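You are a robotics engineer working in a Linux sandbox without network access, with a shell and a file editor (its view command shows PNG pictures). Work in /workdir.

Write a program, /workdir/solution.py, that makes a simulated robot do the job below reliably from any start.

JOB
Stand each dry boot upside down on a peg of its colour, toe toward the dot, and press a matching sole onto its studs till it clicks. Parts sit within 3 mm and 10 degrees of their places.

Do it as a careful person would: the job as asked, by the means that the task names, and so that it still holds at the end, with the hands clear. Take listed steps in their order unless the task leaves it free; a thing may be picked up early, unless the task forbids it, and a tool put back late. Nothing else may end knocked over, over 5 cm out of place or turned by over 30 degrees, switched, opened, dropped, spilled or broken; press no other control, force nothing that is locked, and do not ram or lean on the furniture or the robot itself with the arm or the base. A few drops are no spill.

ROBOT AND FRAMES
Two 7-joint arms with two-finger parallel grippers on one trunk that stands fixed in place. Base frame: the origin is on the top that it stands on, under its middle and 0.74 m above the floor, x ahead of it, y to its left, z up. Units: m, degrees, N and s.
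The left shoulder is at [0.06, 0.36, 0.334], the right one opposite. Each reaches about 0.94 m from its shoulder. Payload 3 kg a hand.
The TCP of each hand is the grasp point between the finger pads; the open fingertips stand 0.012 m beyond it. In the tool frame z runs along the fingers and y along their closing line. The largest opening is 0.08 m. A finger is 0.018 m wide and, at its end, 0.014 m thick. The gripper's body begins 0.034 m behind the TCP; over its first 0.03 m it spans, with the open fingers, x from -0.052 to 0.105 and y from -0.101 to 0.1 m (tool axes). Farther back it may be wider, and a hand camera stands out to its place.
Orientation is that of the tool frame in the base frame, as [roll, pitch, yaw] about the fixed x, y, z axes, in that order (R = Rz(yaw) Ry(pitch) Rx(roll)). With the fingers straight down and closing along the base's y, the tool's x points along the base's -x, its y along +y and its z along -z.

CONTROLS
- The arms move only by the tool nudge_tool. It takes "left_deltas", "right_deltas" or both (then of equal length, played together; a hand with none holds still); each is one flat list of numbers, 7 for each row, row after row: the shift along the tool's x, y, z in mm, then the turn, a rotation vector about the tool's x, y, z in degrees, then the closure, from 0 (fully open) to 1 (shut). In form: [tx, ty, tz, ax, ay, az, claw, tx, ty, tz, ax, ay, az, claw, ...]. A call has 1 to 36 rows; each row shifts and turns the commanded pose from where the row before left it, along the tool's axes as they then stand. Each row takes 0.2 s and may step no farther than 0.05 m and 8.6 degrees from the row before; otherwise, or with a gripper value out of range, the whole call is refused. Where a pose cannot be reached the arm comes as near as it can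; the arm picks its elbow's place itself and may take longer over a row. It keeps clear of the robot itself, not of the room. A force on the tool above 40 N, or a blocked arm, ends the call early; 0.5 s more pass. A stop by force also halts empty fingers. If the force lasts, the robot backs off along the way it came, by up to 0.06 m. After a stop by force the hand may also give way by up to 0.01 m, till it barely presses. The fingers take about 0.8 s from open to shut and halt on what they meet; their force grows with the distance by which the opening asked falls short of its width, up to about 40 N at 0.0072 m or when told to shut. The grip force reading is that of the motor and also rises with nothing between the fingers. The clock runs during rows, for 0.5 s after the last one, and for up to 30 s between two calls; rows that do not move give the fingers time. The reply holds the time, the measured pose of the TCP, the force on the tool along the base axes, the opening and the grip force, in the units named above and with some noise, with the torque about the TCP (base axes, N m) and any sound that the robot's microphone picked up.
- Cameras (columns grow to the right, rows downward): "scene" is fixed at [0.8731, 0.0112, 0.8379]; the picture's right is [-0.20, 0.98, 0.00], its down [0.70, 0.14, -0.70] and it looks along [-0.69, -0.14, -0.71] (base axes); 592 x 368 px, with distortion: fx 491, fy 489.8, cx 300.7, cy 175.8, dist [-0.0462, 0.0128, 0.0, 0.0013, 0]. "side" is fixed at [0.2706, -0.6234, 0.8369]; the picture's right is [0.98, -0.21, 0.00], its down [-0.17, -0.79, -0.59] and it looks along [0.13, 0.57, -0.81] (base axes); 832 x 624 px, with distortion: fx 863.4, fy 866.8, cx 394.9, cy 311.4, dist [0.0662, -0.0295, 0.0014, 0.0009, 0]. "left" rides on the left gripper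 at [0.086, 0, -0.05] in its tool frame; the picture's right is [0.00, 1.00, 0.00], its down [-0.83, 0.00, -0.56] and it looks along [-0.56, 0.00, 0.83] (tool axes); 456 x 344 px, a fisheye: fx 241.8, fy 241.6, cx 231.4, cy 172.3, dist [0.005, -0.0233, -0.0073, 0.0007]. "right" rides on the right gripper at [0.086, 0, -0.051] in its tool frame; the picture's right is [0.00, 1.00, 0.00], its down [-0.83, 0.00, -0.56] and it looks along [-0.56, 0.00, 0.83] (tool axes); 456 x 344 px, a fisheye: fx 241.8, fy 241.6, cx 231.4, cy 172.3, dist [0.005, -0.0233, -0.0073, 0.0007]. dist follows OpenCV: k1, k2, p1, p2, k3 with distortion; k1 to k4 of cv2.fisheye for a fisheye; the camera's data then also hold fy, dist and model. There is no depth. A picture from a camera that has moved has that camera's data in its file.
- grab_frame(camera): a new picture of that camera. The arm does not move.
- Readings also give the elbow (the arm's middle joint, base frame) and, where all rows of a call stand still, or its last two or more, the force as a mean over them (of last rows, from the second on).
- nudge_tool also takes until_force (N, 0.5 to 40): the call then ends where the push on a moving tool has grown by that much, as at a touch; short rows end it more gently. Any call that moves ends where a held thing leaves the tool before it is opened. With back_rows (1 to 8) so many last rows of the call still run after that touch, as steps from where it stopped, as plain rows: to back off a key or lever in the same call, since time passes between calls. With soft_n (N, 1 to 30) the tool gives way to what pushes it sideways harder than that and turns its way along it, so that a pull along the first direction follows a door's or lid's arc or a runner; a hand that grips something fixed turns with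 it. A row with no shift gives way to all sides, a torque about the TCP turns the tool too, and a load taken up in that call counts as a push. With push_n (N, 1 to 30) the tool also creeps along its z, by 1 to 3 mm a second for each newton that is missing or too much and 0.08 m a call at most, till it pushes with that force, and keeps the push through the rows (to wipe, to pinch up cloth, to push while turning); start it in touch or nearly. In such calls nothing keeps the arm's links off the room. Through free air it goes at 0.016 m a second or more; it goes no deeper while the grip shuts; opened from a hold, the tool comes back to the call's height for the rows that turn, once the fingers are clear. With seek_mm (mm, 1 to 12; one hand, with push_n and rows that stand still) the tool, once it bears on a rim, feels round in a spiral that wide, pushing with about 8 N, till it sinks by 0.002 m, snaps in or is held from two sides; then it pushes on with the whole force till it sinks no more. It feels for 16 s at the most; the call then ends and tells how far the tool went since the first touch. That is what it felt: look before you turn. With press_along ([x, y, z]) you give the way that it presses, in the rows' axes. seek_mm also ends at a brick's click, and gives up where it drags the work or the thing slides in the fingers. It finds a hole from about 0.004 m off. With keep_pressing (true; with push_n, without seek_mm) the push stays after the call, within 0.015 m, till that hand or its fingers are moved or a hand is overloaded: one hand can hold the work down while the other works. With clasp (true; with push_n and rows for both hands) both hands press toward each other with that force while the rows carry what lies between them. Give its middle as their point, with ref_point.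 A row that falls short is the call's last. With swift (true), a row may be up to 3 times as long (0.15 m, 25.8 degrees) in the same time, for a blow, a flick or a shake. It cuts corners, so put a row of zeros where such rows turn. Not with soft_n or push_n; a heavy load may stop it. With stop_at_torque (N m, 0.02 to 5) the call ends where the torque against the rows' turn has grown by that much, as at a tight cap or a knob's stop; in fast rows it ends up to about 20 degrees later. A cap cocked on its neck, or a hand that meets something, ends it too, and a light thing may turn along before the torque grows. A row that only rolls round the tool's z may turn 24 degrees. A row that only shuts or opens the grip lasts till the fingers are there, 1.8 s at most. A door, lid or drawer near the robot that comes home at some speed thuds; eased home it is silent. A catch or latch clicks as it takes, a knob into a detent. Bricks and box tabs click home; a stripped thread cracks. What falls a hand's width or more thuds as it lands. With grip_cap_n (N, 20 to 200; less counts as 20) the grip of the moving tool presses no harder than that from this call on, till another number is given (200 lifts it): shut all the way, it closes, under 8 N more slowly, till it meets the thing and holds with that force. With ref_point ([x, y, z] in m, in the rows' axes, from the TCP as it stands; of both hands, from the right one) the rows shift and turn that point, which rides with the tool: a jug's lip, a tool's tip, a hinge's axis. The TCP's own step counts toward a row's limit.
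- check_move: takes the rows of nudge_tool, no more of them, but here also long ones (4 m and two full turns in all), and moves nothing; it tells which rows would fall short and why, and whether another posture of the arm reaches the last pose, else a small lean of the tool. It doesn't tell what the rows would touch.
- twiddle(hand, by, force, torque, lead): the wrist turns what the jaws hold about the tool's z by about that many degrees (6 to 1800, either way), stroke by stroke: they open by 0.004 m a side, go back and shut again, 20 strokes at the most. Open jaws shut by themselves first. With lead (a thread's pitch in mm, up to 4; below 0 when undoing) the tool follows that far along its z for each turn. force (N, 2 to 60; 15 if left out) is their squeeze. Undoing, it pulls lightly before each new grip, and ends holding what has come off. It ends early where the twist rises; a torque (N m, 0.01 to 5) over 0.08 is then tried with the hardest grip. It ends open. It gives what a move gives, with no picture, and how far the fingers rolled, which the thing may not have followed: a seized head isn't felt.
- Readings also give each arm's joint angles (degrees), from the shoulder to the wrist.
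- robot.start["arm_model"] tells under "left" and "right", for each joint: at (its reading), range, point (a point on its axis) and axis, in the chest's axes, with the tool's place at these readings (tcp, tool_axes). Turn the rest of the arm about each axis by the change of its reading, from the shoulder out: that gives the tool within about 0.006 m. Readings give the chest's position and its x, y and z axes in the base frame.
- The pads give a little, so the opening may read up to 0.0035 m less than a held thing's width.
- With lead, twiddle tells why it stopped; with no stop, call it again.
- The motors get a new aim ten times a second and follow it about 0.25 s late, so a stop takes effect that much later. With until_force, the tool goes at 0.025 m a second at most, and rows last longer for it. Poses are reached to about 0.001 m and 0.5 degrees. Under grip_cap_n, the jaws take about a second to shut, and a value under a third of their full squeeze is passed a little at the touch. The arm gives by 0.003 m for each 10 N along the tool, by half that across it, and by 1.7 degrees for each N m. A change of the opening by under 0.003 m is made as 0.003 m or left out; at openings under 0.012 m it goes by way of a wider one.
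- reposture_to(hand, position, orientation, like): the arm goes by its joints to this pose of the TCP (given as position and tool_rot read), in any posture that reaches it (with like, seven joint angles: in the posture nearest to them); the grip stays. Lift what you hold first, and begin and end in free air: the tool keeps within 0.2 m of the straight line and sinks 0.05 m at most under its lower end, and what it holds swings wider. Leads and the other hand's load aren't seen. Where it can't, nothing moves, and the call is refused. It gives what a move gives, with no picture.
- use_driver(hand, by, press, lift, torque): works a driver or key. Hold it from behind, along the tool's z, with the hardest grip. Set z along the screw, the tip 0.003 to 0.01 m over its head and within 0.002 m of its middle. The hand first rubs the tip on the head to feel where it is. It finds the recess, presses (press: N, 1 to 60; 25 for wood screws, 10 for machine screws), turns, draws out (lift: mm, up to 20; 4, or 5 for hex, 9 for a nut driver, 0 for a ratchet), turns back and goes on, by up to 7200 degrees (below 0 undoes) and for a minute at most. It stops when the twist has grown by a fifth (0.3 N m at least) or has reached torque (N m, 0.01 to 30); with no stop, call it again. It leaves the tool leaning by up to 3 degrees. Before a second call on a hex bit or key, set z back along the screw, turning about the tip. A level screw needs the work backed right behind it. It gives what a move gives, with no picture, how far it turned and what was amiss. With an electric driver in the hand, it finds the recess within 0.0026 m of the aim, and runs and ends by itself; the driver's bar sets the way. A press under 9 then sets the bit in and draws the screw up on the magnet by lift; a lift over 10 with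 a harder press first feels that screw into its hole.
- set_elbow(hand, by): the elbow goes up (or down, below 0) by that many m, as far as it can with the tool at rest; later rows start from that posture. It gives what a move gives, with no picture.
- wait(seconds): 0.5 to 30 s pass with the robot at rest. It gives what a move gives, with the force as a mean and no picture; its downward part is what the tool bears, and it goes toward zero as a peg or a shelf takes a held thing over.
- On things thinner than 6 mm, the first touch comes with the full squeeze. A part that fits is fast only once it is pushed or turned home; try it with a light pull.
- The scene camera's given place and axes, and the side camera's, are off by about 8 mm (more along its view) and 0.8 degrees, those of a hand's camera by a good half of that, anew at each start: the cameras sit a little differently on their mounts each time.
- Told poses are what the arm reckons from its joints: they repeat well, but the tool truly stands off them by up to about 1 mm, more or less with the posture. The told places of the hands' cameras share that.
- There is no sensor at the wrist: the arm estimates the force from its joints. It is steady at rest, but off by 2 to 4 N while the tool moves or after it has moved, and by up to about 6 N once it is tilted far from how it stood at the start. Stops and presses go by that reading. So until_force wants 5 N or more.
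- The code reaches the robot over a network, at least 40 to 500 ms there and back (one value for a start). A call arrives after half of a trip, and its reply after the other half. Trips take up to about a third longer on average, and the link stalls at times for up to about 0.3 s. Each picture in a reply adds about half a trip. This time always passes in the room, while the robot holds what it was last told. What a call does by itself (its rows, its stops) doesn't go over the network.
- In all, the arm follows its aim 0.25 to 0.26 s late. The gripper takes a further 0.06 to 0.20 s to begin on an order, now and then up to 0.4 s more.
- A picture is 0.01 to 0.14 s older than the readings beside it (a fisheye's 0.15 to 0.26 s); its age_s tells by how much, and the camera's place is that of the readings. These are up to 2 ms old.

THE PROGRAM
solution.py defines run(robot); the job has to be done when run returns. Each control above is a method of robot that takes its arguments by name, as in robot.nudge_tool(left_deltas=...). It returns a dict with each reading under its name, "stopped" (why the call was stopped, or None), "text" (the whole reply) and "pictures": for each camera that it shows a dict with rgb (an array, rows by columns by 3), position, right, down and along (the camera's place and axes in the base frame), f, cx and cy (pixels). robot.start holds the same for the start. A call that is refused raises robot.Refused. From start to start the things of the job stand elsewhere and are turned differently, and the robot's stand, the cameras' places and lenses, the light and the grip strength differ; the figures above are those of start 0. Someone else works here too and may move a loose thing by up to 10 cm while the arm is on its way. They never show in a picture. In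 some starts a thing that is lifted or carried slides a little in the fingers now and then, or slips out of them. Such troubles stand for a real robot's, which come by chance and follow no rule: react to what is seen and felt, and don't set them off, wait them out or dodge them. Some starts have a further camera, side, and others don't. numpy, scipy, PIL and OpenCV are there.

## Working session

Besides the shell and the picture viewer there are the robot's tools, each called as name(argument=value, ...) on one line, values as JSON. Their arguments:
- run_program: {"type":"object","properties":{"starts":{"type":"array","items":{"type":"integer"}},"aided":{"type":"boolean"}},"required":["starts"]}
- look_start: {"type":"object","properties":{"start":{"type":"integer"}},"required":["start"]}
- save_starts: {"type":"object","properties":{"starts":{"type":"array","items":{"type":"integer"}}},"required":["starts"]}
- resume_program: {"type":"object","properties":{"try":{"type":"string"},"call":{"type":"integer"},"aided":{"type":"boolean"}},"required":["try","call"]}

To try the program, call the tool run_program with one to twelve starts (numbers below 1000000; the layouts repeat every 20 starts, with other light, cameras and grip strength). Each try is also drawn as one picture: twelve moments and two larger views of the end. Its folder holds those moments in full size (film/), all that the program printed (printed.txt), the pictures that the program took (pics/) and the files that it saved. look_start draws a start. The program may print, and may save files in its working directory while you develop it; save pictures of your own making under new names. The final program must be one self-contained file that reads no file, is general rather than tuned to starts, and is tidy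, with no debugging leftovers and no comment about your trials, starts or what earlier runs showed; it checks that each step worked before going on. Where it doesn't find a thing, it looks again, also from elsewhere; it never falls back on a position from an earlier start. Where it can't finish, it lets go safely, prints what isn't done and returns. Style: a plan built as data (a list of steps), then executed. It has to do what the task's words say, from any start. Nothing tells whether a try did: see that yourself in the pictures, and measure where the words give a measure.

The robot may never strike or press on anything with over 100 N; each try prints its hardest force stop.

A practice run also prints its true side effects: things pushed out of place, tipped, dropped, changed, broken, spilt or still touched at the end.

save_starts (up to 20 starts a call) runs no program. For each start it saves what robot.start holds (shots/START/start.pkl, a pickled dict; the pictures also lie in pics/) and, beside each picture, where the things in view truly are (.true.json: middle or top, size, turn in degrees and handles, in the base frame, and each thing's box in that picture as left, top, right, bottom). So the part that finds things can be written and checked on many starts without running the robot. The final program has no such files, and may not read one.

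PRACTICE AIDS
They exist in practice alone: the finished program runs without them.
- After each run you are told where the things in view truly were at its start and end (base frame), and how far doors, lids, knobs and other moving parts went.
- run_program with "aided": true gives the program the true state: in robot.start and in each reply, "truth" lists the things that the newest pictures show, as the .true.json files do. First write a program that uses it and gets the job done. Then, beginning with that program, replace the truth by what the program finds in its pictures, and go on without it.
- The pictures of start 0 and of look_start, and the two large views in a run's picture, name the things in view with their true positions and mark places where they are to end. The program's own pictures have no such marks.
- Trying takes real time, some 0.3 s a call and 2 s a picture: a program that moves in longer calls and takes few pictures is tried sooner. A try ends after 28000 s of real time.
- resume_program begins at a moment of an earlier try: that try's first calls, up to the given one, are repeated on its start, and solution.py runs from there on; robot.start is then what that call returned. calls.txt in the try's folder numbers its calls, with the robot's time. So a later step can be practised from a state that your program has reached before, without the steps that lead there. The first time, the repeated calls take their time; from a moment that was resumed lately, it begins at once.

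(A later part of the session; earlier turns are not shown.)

View /workdir/pics/v.png

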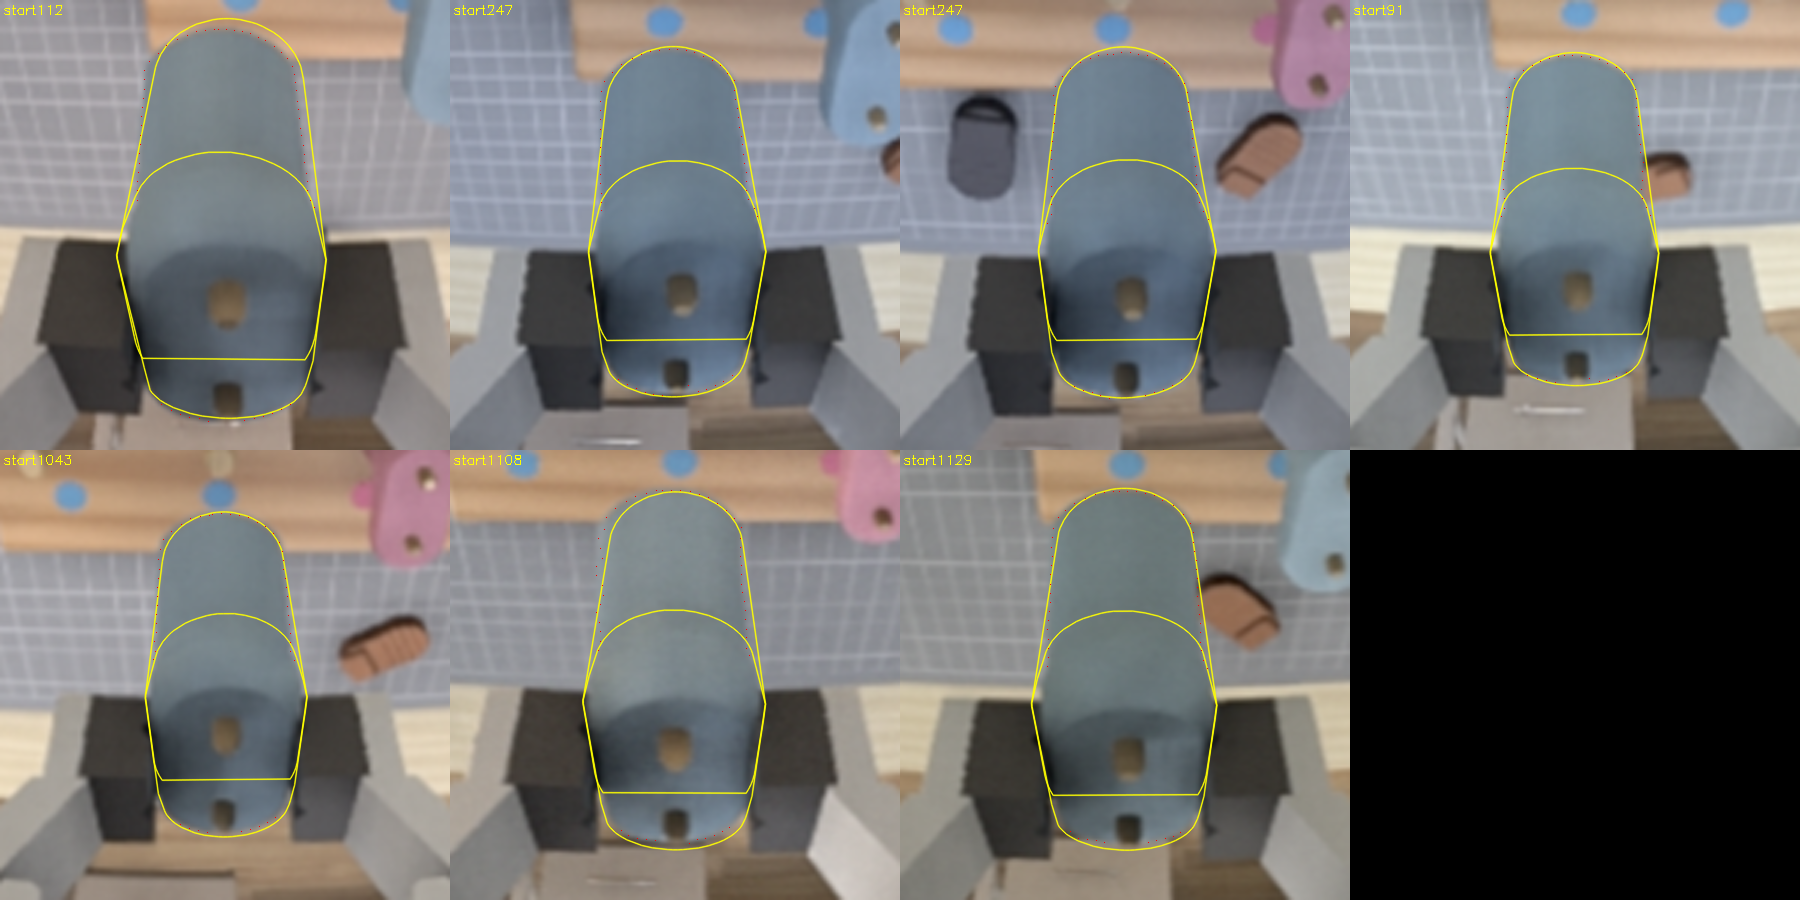

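```bash
cd /workdir; cat /tmp/ob.txt; pgrep -af t29; cat /tmp/bash_jobs.1000/0259e87a7bda/stdout | tail -5
```

```text
black old q [0.59 0.72 0.82 0.88] tilt err [  1.7   3.4 169.9] yaw [  0.4   2.9 179.1] false [0.42 0.43 0.49 0.53]
black B q [0.75 0.82 0.84 0.9 ] tilt err [1.6 2.7 8.3] yaw [0.4 1.1 6.7] false [0.19 0.42 0.49 0.49]
black C q [0.75 0.8  0.82 0.9 ] tilt err [1.5 2.9 8. ] yaw [0.4 1.1 7.1] false [0.12 0.15 0.32 0.45]
('020_start21', 114, 87) [0.81 6.62 3.38] [0.77 7.5  3.66] [0.76 8.03 3.62]
('021_start21', 111, 159) [0.83 4.   2.66] [0.75 8.3  2.7 ] [0.76 6.95 2.85]
('022_start1108', 134, 292) [  0.62 169.85 178.6 ] [0.93 2.71 0.14] [0.93 3.28 0.29]
('022_start1108', 144, 295) [0.71 8.22 0.2 ] [0.93 2.09 0.04] [0.93 2.14 0.01]
('022_start1108', 152, 299) [  0.62 163.71 177.38] [0.93 2.64 0.35] [0.94 1.24 0.22]
('022_start1108', 162, 303) [  0.64 168.66 179.09] [0.93 2.13 0.11] [0.93 2.33 0.13]
('022_start1129', 99, 316) [  0.59 169.54 179.09] [0.93 2.92 0.38] [0.93 3.06 0.5 ]
('022_start1215', 115, 397) [  0.59 166.1  176.87] [0.95 1.35 0.57] [0.95 1.27 0.58]
('022_start1108', 144, 295) [0.71 8.22 0.2 ] [0.93 2.09 0.04] [0.93 2.14 0.01]
('022_start1108', 152, 299) [  0.62 163.71 177.38] [0.93 2.64 0.35] [0.94 1.24 0.22]
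('022_start1108', 162, 303) [  0.64 168.66 179.09] [0.93 2.13 0.11] [0.93 2.33 0.13]
('022_start1129', 99, 316) [  0.59 169.54 179.09] [0.93 2.92 0.38] [0.93 3.06 0.5 ]
('022_start1215', 115, 397) [  0.59 166.1  176.87] [0.95 1.35 0.57] [0.95 1.27 0.58]
```

```bash
cd /workdir; ls; ls dev; wc -l dev/p*.py; cat /tmp/bash_jobs.1000/0259e87a7bda/stdout | tail -60
```

```text
dev
dev_bak20
pics
runs
shots
solution.py
start0
a1.py
a2.py
a3.py
a4.py
a5.py
a6.py
a7.py
a8.py
b1.py
b2.py
b3.py
b4.py
b5.py
bak
bench.py
bound.pkl
build.sh
c1.py
c2.py
c3.py
c4.py
c5.py
c6.py
cal10.pkl
cal5.pkl
cases20.pkl
corr3.npy
corr5.pkl
data.py
devrun.py
e1.py
e2.py
e3.py
e4.py
e5.py
e6.py
e7.py
f1.py
f2.py
f3.py
fake.py
holds.pkl
lib0.py
lib1.py
lib2.py
m5.py
mont.py
o19.txt
o19b.txt
old_p3.py
old_p4.py
p10_job.py
p1_geom.py
p2_arm.py
p3_see.py
p4_fit.py
p5_room.py
p6_hand.py
p7_find.py
p8_parts.py
p9_grip.py
pose_black0.pkl
pose_black1.pkl
pose_blue0.pkl
pose_blue1.pkl
pose_brown0.pkl
pose_brown1.pkl
pose_pink0.pkl
pose_pink1.pkl
r1.py
r2.py
r3.py
r4.py
rep.pkl
shapes.pkl
spy.py
sub.py
t1.py
t10.py
t11.py
t12.py
t13.py
t14.py
t15.py
t16.py
t17.py
t18.py
t19.py
t2.py
t20.py
t21.py
t22.py
t23.py
t24.py
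t25.py
t26.py
t27.py
t28.py
t29.py
t3.py
t30.py
t31.py
t4.py
t5.py
t6.py
t7.py
t8.py
t9.py
truth.py
vis0.py
x1.py
x1a.py
x2.py
x2a.py
x2b.py
x3.py
x4.py
z1.py
   548 dev/p10_job.py
   105 dev/p1_geom.py
   124 dev/p2_arm.py
   145 dev/p3_see.py
   148 dev/p4_fit.py
   266 dev/p5_room.py
   211 dev/p6_hand.py
   138 dev/p7_find.py
   132 dev/p8_parts.py
   216 dev/p9_grip.py
  2033 total
405
blue old q [0.09 0.6  0.67 0.75] tilt err [ 0.6  1.6 18.5] yaw [0. 0. 0.] false [0. 0. 0. 0.]
blue B q [0.09 0.59 0.67 0.74] tilt err [ 0.7  1.6 18.5] yaw [0. 0. 0.] false [0. 0. 0. 0.]
blue C q [0.01 0.59 0.65 0.75] tilt err [0.6 1.6 2.4] yaw [0. 0. 0.] false [0. 0. 0. 0.]
('020_start66', 65, 35) [0.68 0.3  0.  ] [0.68 0.07 0.  ] [0.66 0.22 0.  ]
('020_start66', 65, 36) [ 0.09 18.49  0.  ] [ 0.09 18.47  0.  ] [0.01 1.64 0.  ]
('020_start91', 63, 43) [0.66 1.35 0.  ] [0.72 1.54 0.  ] [0.72 2.38 0.  ]
('022_start1065', 73, 95) [0.6  0.46 0.  ] [0.6  0.71 0.  ] [0.59 1.01 0.  ]
('022_start1065', 81, 99) [0.61 0.99 0.  ] [0.59 0.94 0.  ] [0.59 1.82 0.  ]
('022_start1065', 87, 104) [0.6  0.05 0.  ] [0.59 1.   0.  ] [0.59 0.86 0.  ]
('022_start1065', 101, 109) [0.63 0.74 0.  ] [0.63 0.81 0.  ] [0.62 0.59 0.  ]
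('022_start1065', 109, 114) [0.59 0.7  0.  ] [0.59 0.29 0.  ] [0.59 0.6  0.  ]
('022_start1065', 117, 119) [0.59 1.53 0.  ] [0.59 1.6  0.  ] [0.58 1.41 0.  ]
('022_start1108', 57, 127) [0.65 1.93 0.  ] [0.65 1.84 0.  ] [0.64 1.95 0.  ]
('022_start1172', 52, 140) [0.69 1.76 0.  ] [0.68 1.65 0.  ] [0.68 1.65 0.  ]
('022_start1215', 52, 149) [0.68 0.45 0.  ] [0.66 0.39 0.  ] [0.65 0.58 0.  ]
black old q [0.59 0.72 0.82 0.88] tilt err [  1.7   3.4 169.9] yaw [  0.4   2.9 179.1] false [0.42 0.43 0.49 0.53]
black B q [0.75 0.82 0.84 0.9 ] tilt err [1.6 2.7 8.3] yaw [0.4 1.1 6.7] false [0.19 0.42 0.49 0.49]
black C q [0.75 0.8  0.82 0.9 ] tilt err [1.5 2.9 8. ] yaw [0.4 1.1 7.1] false [0.12 0.15 0.32 0.45]
('020_start21', 114, 87) [0.81 6.62 3.38] [0.77 7.5  3.66] [0.76 8.03 3.62]
('021_start21', 111, 159) [0.83 4.   2.66] [0.75 8.3  2.7 ] [0.76 6.95 2.85]
('022_start1108', 134, 292) [  0.62 169.85 178.6 ] [0.93 2.71 0.14] [0.93 3.28 0.29]
('022_start1108', 144, 295) [0.71 8.22 0.2 ] [0.93 2.09 0.04] [0.93 2.14 0.01]
('022_start1108', 152, 299) [  0.62 163.71 177.38] [0.93 2.64 0.35] [0.94 1.24 0.22]
('022_start1108', 162, 303) [  0.64 168.66 179.09] [0.93 2.13 0.11] [0.93 2.33 0.13]
('022_start1129', 99, 316) [  0.59 169.54 179.09] [0.93 2.92 0.38] [0.93 3.06 0.5 ]
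('022_start1215', 115, 397) [  0.59 166.1  176.87] [0.95 1.35 0.57] [0.95 1.27 0.58]
```

```bash
cd /workdir/dev; cat p1_geom.py p2_arm.py p3_see.py
```

```text
import collections
import contextlib
import copy
import functools
import itertools
import math

import cv2
import numpy as np
from scipy.ndimage import convolve1d, gaussian_filter1d
from scipy.optimize import least_squares
from scipy.spatial.distance import cdist
from scipy.spatial.transform import Rotation

X, Y, Z = np.eye(3)
DOWN = np.diag([-1.0, 1.0, -1.0])
HANDS = ("left", "right")


def unit(v):
    return v / (np.linalg.norm(v, axis=-1, keepdims=True) + 1e-12)


def turn(axis, degrees):
    """Rotation matrix (or a stack of them) about one axis."""
    return Rotation.from_rotvec(np.radians(degrees)[..., None] * np.asarray(axis)).as_matrix()


def frame(rot=None, pos=None):
    pose = np.eye(4)
    if rot is not None:
        pose[:3, :3] = rot
    if pos is not None:
        pose[:3, 3] = pos
    return pose


def inverse(pose):
    return frame(pose[:3, :3].T, -pose[:3, :3].T @ pose[:3, 3])


def carry(pose, points):
    return np.asarray(points) @ pose[:3, :3].T + pose[:3, 3]


def shifted(pose, by):
    return frame(pos=by) @ pose


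def backed(pose, distance):
    """The pose drawn back along its own z."""
    return pose @ frame(pos=-distance * Z)


def twist(six):
    return frame(Rotation.from_rotvec(six[3:]).as_matrix(), six[:3])


def untwist(pose):
    return np.r_[pose[:3, 3], Rotation.from_matrix(pose[:3, :3]).as_rotvec()]


def gap(a, b):
    """Distance (m) and angle (degrees) between two poses."""
    six = untwist(inverse(a) @ b)
    return np.linalg.norm(six[:3]), math.degrees(np.linalg.norm(six[3:]))


def heading(v):
    return math.degrees(math.atan2(v[1], v[0]))


def between(a, b, share):
    """The pose that lies a share of the way from a to b."""
    return a @ twist(share * untwist(inverse(a) @ b))


def balls(a, b, radius, count):
    """A capsule as a row of balls: x, y, z, radius."""
    return np.c_[np.linspace(a, b, count), np.full(count, radius)]


def carry_balls(poses, outline):
    """Balls as they lie at a pose, or at each of a stack of poses."""
    places = outline[:, :3] @ np.swapaxes(poses[..., :3, :3], -1, -2) + poses[..., None, :3, 3]
    return np.concatenate([places, np.broadcast_to(outline[:, 3:], places.shape[:-1] + (1,))], -1)


def ball_distance(points, outline):
    if not len(outline):
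        return np.ones(points.shape[:-1])
    return (cdist(points.reshape(-1, 3), outline[:, :3]) - outline[:, 3]).min(1).reshape(points.shape[:-1])


def box_distance(points, middle, half):
    q = np.abs(points - middle) - half
    return np.linalg.norm(np.maximum(q, 0), axis=-1) + np.minimum(q.max(axis=-1), 0)


def rod_distance(points, a, b, radius):
    a, b = np.asarray(a), np.asarray(b)
    s = np.clip((points - a) @ (b - a) / ((b - a) @ (b - a)), 0, 1)
    return np.linalg.norm(points - a - s[..., None] * (b - a), axis=-1) - radius


# ---------------------------------------------------------------- the arms

CAMERA_IN_TOOL = np.array([0.086, 0.0, -0.05])
HAND_BALLS = np.vstack([
    balls([0, -0.083, -0.053], [0, 0.083, -0.053], 0.022, 9),
    balls([0, -0.078, -0.075], [0, 0.078, -0.075], 0.027, 7),
    balls([0, 0, -0.100], [0, 0, -0.150], 0.046, 3),
    balls([-0.034, 0, -0.052], [-0.034, 0, -0.070], 0.024, 2),
    balls([0.030, 0, -0.098], [0.072, 0, -0.074], 0.010, 3),
    balls([-0.046, -0.046, -0.124], [-0.046, 0.046, -0.124], 0.026, 2),
    balls([0, -0.086, -0.106], [0, 0.086, -0.106], 0.017, 2),
    [[0.096, 0, -0.063, 0.021]]])


def finger_balls(opening):
    tip = [(x, y, z, 0.002) for x in (-0.007, 0, 0.007) for y in (0.002, 0.012) for z in (0.010, 0.003, -0.004)]
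    finger = np.array(tip + [(0, 0.011, -0.013, 0.009), (0, 0.018, -0.024, 0.010)]) + [0, opening / 2, 0, 0]
    return np.vstack([finger, finger * [1, -1, 1, 1]])


def angle_about(axis, a, b):
    """The turn about axis (degrees) that takes a toward b."""
    a = a - (a @ axis)[..., None] * axis
    b = b - (b @ axis)[..., None] * axis
    return np.degrees(np.arctan2(np.cross(a, b) @ axis, np.sum(a * b, -1)))


def two_turns(first, second, a, b, branch):
    """Angles such that turn(first) @ turn(second) @ a = b, for two square axes."""
    along_first, along_second = b @ first, a @ second
    rest = np.sum(b * b, -1) - along_first ** 2 - along_second ** 2
    middle = (along_first[..., None] * first + along_second[..., None] * second
              + (branch * np.sqrt(np.maximum(rest, 0)))[..., None] * np.cross(first, second))
    return angle_about(first, middle, b), angle_about(second, a, middle), rest > 0


class Arm:
    """Kinematics and outline of one arm, from the model that the robot gives."""

    def __init__(self, model, chest):
        self.at = np.array(model["at"])
        self.low, self.high = np.array(model["range"]).T
        self.point = carry(chest, model["point"])
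        self.axis = unit(np.array(model["axis"]) @ chest[:3, :3].T)
        axes = Rotation.from_matrix(np.array(model["tool_axes"]).T).as_matrix()
        self.tool = chest @ frame(axes, model["tcp"])
        self.shoulder, upper, elbow, self.wrist = self.point[1], self.point[2], self.point[3], self.point[4]
        forearm = self.axis[4] * np.sign(self.axis[4] @ (self.wrist - elbow))
        across, flange = -np.sign(self.shoulder[1]) * self.axis[5], self.point[6]
        back = -self.tool[:3, 2]
        self.links = [
            (1, balls(self.shoulder - 0.065 * self.axis[1], self.shoulder + 0.065 * self.axis[1], 0.062, 3)),
            (2, balls(0.7 * self.shoulder + 0.3 * upper, 0.2 * self.shoulder + 0.8 * upper, 0.062, 4)),
            (3, balls(elbow - 0.055 * self.axis[3], elbow + 0.055 * self.axis[3], 0.058, 3)),
            (4, balls(self.wrist - 0.31 * forearm, self.wrist - 0.20 * forearm, 0.060, 3)),
            (4, balls(self.wrist - 0.17 * forearm + 0.05 * across, self.wrist - 0.05 * forearm + 0.085 * across, 0.038, 3)),
            (5, balls(self.wrist - 0.005 * across, self.wrist + 0.08 * across, 0.052, 3)),
            (5, balls(flange + 0.09 * back, flange + 0.145 * back, 0.048, 2))]
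        foot = self.shoulder * [1, 1, 0]
        self.column = np.vstack([balls(foot + 0.13 * Z, foot + 0.28 * Z, 0.060, 5),
                                 balls(foot + 0.03 * Z, foot + 0.03 * Z - 0.07 * X, 0.080, 3),
                                 balls(foot + 0.08 * Z, foot + 0.07 * Z - 0.04 * X, 0.066, 2)])

    def guard_distance(self, points):
        """Distance to the zone round either arm's column that the robot keeps its hands out of."""
        foot, points = np.abs(self.shoulder) * [1, 1, 0] + 0.04 * Z, np.where(Y > 0, np.abs(points), points)
        return np.minimum(rod_distance(points, foot, foot + 0.26 * Z, 0.108), rod_distance(points, foot - 0.05 * X, foot - 0.15 * X, 0.125))

    def joint(self, index, degrees):
        rot = turn(self.axis[index], degrees)
        pose = np.tile(np.eye(4), rot.shape[:-2] + (1, 1))
        pose[..., :3, :3] = rot
        pose[..., :3, 3] = self.point[index] - rot @ self.point[index]
        return pose

    def chain(self, joints):
        return list(itertools.accumulate(
            (self.joint(i, joints[..., i] - self.at[i]) for i in range(7)), np.matmul))

    def reach(self, joints):
        return self.chain(joints)[-1] @ self.tool

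    def outline(self, joints):
        """Balls round the links, for each of a stack of postures."""
        chain = self.chain(joints)
        return np.concatenate([carry_balls(chain[index], part) for index, part in self.links], -2)

    def postures(self, pose, step=4.0):
        """All joint angles that reach a pose, sampled along the last joint."""
        last = np.arange(self.low[6], self.high[6], step) - self.at[6]
        rest = pose @ inverse(self.tool) @ self.joint(6, -last)
        wrist = rest[:, :3, :3] @ self.wrist + rest[:, :3, 3]
        a, b = self.wrist - self.point[3], self.shoulder - self.point[3]
        cosine = (a @ a + b @ b - np.sum((wrist - self.shoulder) ** 2, 1)) / (2 * np.linalg.norm(a) * np.linalg.norm(b))
        bend = angle_about(self.axis[3], a, b) - np.degrees(np.arccos(np.clip(cosine, -1, 1)))
        seen_from_hand = np.einsum("nji,nj->ni", rest[:, :3, :3], self.shoulder - wrist)
        seen_from_forearm = turn(self.axis[3], -bend) @ b - a
        found = []
        for wrist_branch, shoulder_branch in itertools.product((1, -1), repeat=2):
            j5, j6, ok = two_turns(self.axis[4], self.axis[5], seen_from_hand, seen_from_forearm, wrist_branch)
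            lower = turn(self.axis[3], bend) @ turn(self.axis[4], j5) @ turn(self.axis[5], j6)
            upper = rest[:, :3, :3] @ lower.transpose(0, 2, 1)
            j1, j2, _ = two_turns(self.axis[0], self.axis[1], np.broadcast_to(self.axis[2], wrist.shape),
                                  upper @ self.axis[2], shoulder_branch)
            roll = (turn(self.axis[0], j1) @ turn(self.axis[1], j2)).transpose(0, 2, 1) @ upper
            j3 = angle_about(self.axis[2], self.axis[1], roll @ self.axis[1])
            found.append(np.c_[j1, j2, j3, bend, j5, j6, last][ok & (np.abs(cosine) < 1)])
        middle = (self.low + self.high) / 2
        joints = (np.vstack(found) + self.at - middle + 180) % 360 - 180 + middle
        return joints[self.slack(joints) > 0]

    def agility(self, joints):
        """How freely the tool can be moved in its worst direction; nought in a singular posture."""
        chain = np.stack(self.chain(joints), -3)
        axes = np.einsum("...jab,jb->...ja", chain[..., :3, :3], self.axis)
        points = np.einsum("...jab,jb->...ja", chain[..., :3, :3], self.point) + chain[..., :3, 3]
        tip = (chain[..., 6, :, :] @ self.tool)[..., None, :3, 3]
        return np.linalg.svd(np.concatenate([np.cross(axes, tip - points), 0.3 * axes], -1), compute_uv=False)[..., -1]

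    def slack(self, joints):
        """Degrees to the nearest joint limit."""
        return np.minimum(joints - self.low, self.high - joints).min(-1)


# ---------------------------------------------------------------- pictures


class Camera:
    """Where a hand's camera sits in the tool's frame, and the tint that the grey mat has in it."""

    def __init__(self, mount):
        self.mount, self.told_mount, self.white = mount, mount, np.zeros(2, np.float32)


def sample(image, pixels):
    """The image's values at a table of pixels; nought outside it."""
    pixels = np.asarray(pixels, np.float32)
    return cv2.remap(image, pixels[..., 0], pixels[..., 1], cv2.INTER_LINEAR)


def ramp(value, low, high):
    return np.clip((value - low) / (high - low), 0, 1)


class View:
    """One picture of a hand camera, placed by the tool's pose and the camera's mount."""

    def __init__(self, picture, tool, opening, camera):
        self.rgb = picture["rgb"].astype(np.float32)
        self.focal = np.array([picture["f"], picture["fy"]])
        self.middle = np.array([picture["cx"], picture["cy"]])
        self.lens = np.r_[np.array(picture["dist"])[::-1], 1.0]
        self.tool, self.opening, self.camera = tool, opening, camera
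        logs = np.log(cv2.GaussianBlur(self.rgb, (0, 0), 0.8) + 4)
        self.raw_tint, self.light = logs[..., ::2] - logs[..., 1:2], logs.mean(-1)

    @property
    def axes(self):
        return self.tool[:3, :3] @ self.camera.mount[:3, :3]

    @property
    def eye(self):
        return carry(self.tool, self.camera.mount[:3, 3])

    @property
    def tint(self):
        """Log red over green and log blue over green, against the mat's."""
        return self.raw_tint - self.camera.white

    def pixel_size(self, point):
        return np.linalg.norm(point - self.eye) / self.focal[0]

    def project(self, points):
        q = (np.asarray(points) - self.eye) @ self.axes
        radius = np.hypot(q[..., 0], q[..., 1]) + 1e-12
        angle = np.minimum(np.arctan2(radius, q[..., 2]), 1.35)
        return q[..., :2] * (angle * np.polyval(self.lens, angle ** 2) / radius)[..., None] * self.focal + self.middle

    def rays(self, pixels):
        m = (np.asarray(pixels) - self.middle) / self.focal
        bent = np.linalg.norm(m, axis=-1) + 1e-12
        angle = bent
        for _ in range(10):
            angle = np.minimum(bent / np.polyval(self.lens, angle ** 2), 1.35)
        return np.concatenate([m * (np.sin(angle) / bent)[..., None], np.cos(angle)[..., None]], -1) @ self.axes.T

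    def on_level(self, pixels, z):
        rays = self.rays(pixels)
        return self.eye + rays * ((z - self.eye[2]) / np.minimum(rays[..., 2], -1e-3))[..., None]

    def free(self):
        """Where the picture shows the room, and not the fingers or the lens's rim."""
        rows, columns = self.rgb.shape[:2]
        v, u = np.mgrid[:rows, :columns]
        mask = (np.hypot(u - self.middle[0], v - self.middle[1]) < 0.98 * self.focal[0]).astype(np.uint8)
        mask[:2], mask[:, :2], mask[:, -2:], mask[int(0.92 * rows):] = 0, 0, 0, 0
        pieces = [[(0, 0.012), (0.014, 0.012), (0, -0.007), (0.014, -0.007)],
                  [(0.004, -0.005), (0.014, -0.003), (0.012, -0.021), (0.026, -0.021)],
                  [(0.010, -0.019), (0.027, -0.019), (0, -0.04), (0.027, -0.04)]]
        for side, piece in itertools.product((-1, 1), pieces):
            corners = [(x, side * (self.opening / 2 + y), z) for y, z in piece for x in (-0.0105, 0.0105)]
            hull = cv2.convexHull(np.round(self.project(carry(self.tool, corners))).astype(np.int32))
            cv2.fillConvexPoly(mask, hull, 0)
        return cv2.erode(mask, np.ones((5, 5), np.uint8))

    def without(self, parts):
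        """A copy of the view in which the pixels that some parts cover do not count."""
        view = copy.copy(self)
        for part in parts:
            view.free = view.free * (1 - cv2.dilate(part.kind.silhouette(part.pose, view), np.ones((5, 5))))
        return view

    def sees(self, points):
        return sample(self.free, self.project(points).reshape(1, -1, 2))[0] > 0

    def likeness(self, colour, dark=None):
        """From 0 to 1, how much each pixel has a colour; dark is the log brightness of black."""
        red, blue = np.moveaxis(self.tint, -1, 0)
        if colour == "blue":
            return ramp(-red, 0.03, 0.12) * ramp(blue, -0.14, -0.02)
        if colour == "pink":
            return ramp(red, 0.10, 0.28) * ramp(blue, -0.20, -0.02)
        if colour == "brown":
            return ramp(red, 0.16, 0.32) * ramp(red + blue, -0.07, 0.04) * ramp(-blue, 0.06, 0.20)
        if colour == "wood":
            return ramp(red, 0.12, 0.22) * ramp(-blue, 0.18, 0.28)
        if colour == "mark":
            return ramp(blue, -0.32, 0.0)
        if colour == "mat":
            return ramp(-np.abs(red), -0.08, -0.04) * ramp(-np.abs(blue), -0.12, -0.03)
        if dark is None:
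            size = int(0.05 / self.pixel_size(self.on_level(self.middle, 0))) + 9
            dark = cv2.morphologyEx(cv2.erode(self.light, np.ones((3, 3))), cv2.MORPH_CLOSE, np.ones((size, size))) - 0.45
        return (ramp(dark - self.light, -0.45, 0) * ramp(blue, -0.14, -0.02) * ramp(-red, -0.2, -0.1)
                * ramp(red, -0.09, -0.03) * (0.4 + 0.6 * ramp(red, -0.01, 0.04)))

    def edges(self, likeness, pixels, outward, reach):
        """Near each pixel, along outward: where a thing of the likeness ends, and whether that was seen well."""
        steps = np.arange(-reach - 4, reach + 4.1, 0.5)
        lines = pixels[:, None] + steps[:, None] * outward[:, None]
        like = sample(likeness.astype(np.float32), lines)
        colours = np.log(sample(self.rgb, lines) + 4)
        colours = colours - 0.6 * colours.mean(-1, keepdims=True)
        drop = convolve1d(like, np.r_[-np.ones(7), 0, np.ones(7)] / 7, axis=1)
        sharp = np.linalg.norm(gaussian_filter1d(colours, 1.8, axis=1, order=1), axis=-1)
        merit = np.maximum(drop, 0) * np.sqrt(sharp) * np.exp(-0.5 * (steps / (1.2 * reach)) ** 2) * (np.abs(steps) <= reach)
        best = merit.argmax(1)
        pixels = pixels + steps[best, None] * outward
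        seen = (drop[np.arange(len(best)), best] > 0.12) & (np.abs(steps[best]) < reach)
        lines = pixels[:, None] + np.linspace(-3, 3, 25)[:, None] * outward[:, None]
        colours = sample(self.rgb, lines)
        colours = colours - 0.6 * colours.mean(-1, keepdims=True)
        inside, outside = colours[:, :4].mean(1), colours[:, -4:].mean(1)
        contrast = np.linalg.norm(inside - outside, axis=1)
        share = np.einsum("nsc,nc->ns", colours - outside[:, None], inside - outside) / (contrast[:, None] ** 2 + 1e-6)
        pixels = pixels + (0.25 * ramp(share, 0.25, 0.75).sum(1) - 3.125)[:, None] * outward
        return pixels, seen & (contrast > 4) & (sample(self.free, lines).min(1) > 0)

    def disc_edges(self, likeness, centre, radius, reach):
        """Pixels on the rim of a level disc."""
        angles = np.linspace(0, 2 * np.pi, 28, endpoint=False)
        rim = self.project(centre + radius * np.c_[np.cos(angles), np.sin(angles), 0 * angles])
        outward = unit(np.roll(rim, 1, 0) - np.roll(rim, -1, 0))[:, ::-1] * [1, -1]
        outward *= np.sign(np.sum(outward * (rim - rim.mean(0))))
        pixels, seen = self.edges(likeness, rim, outward, max(2, round(reach / self.pixel_size(centre))))
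        return pixels[seen]
```

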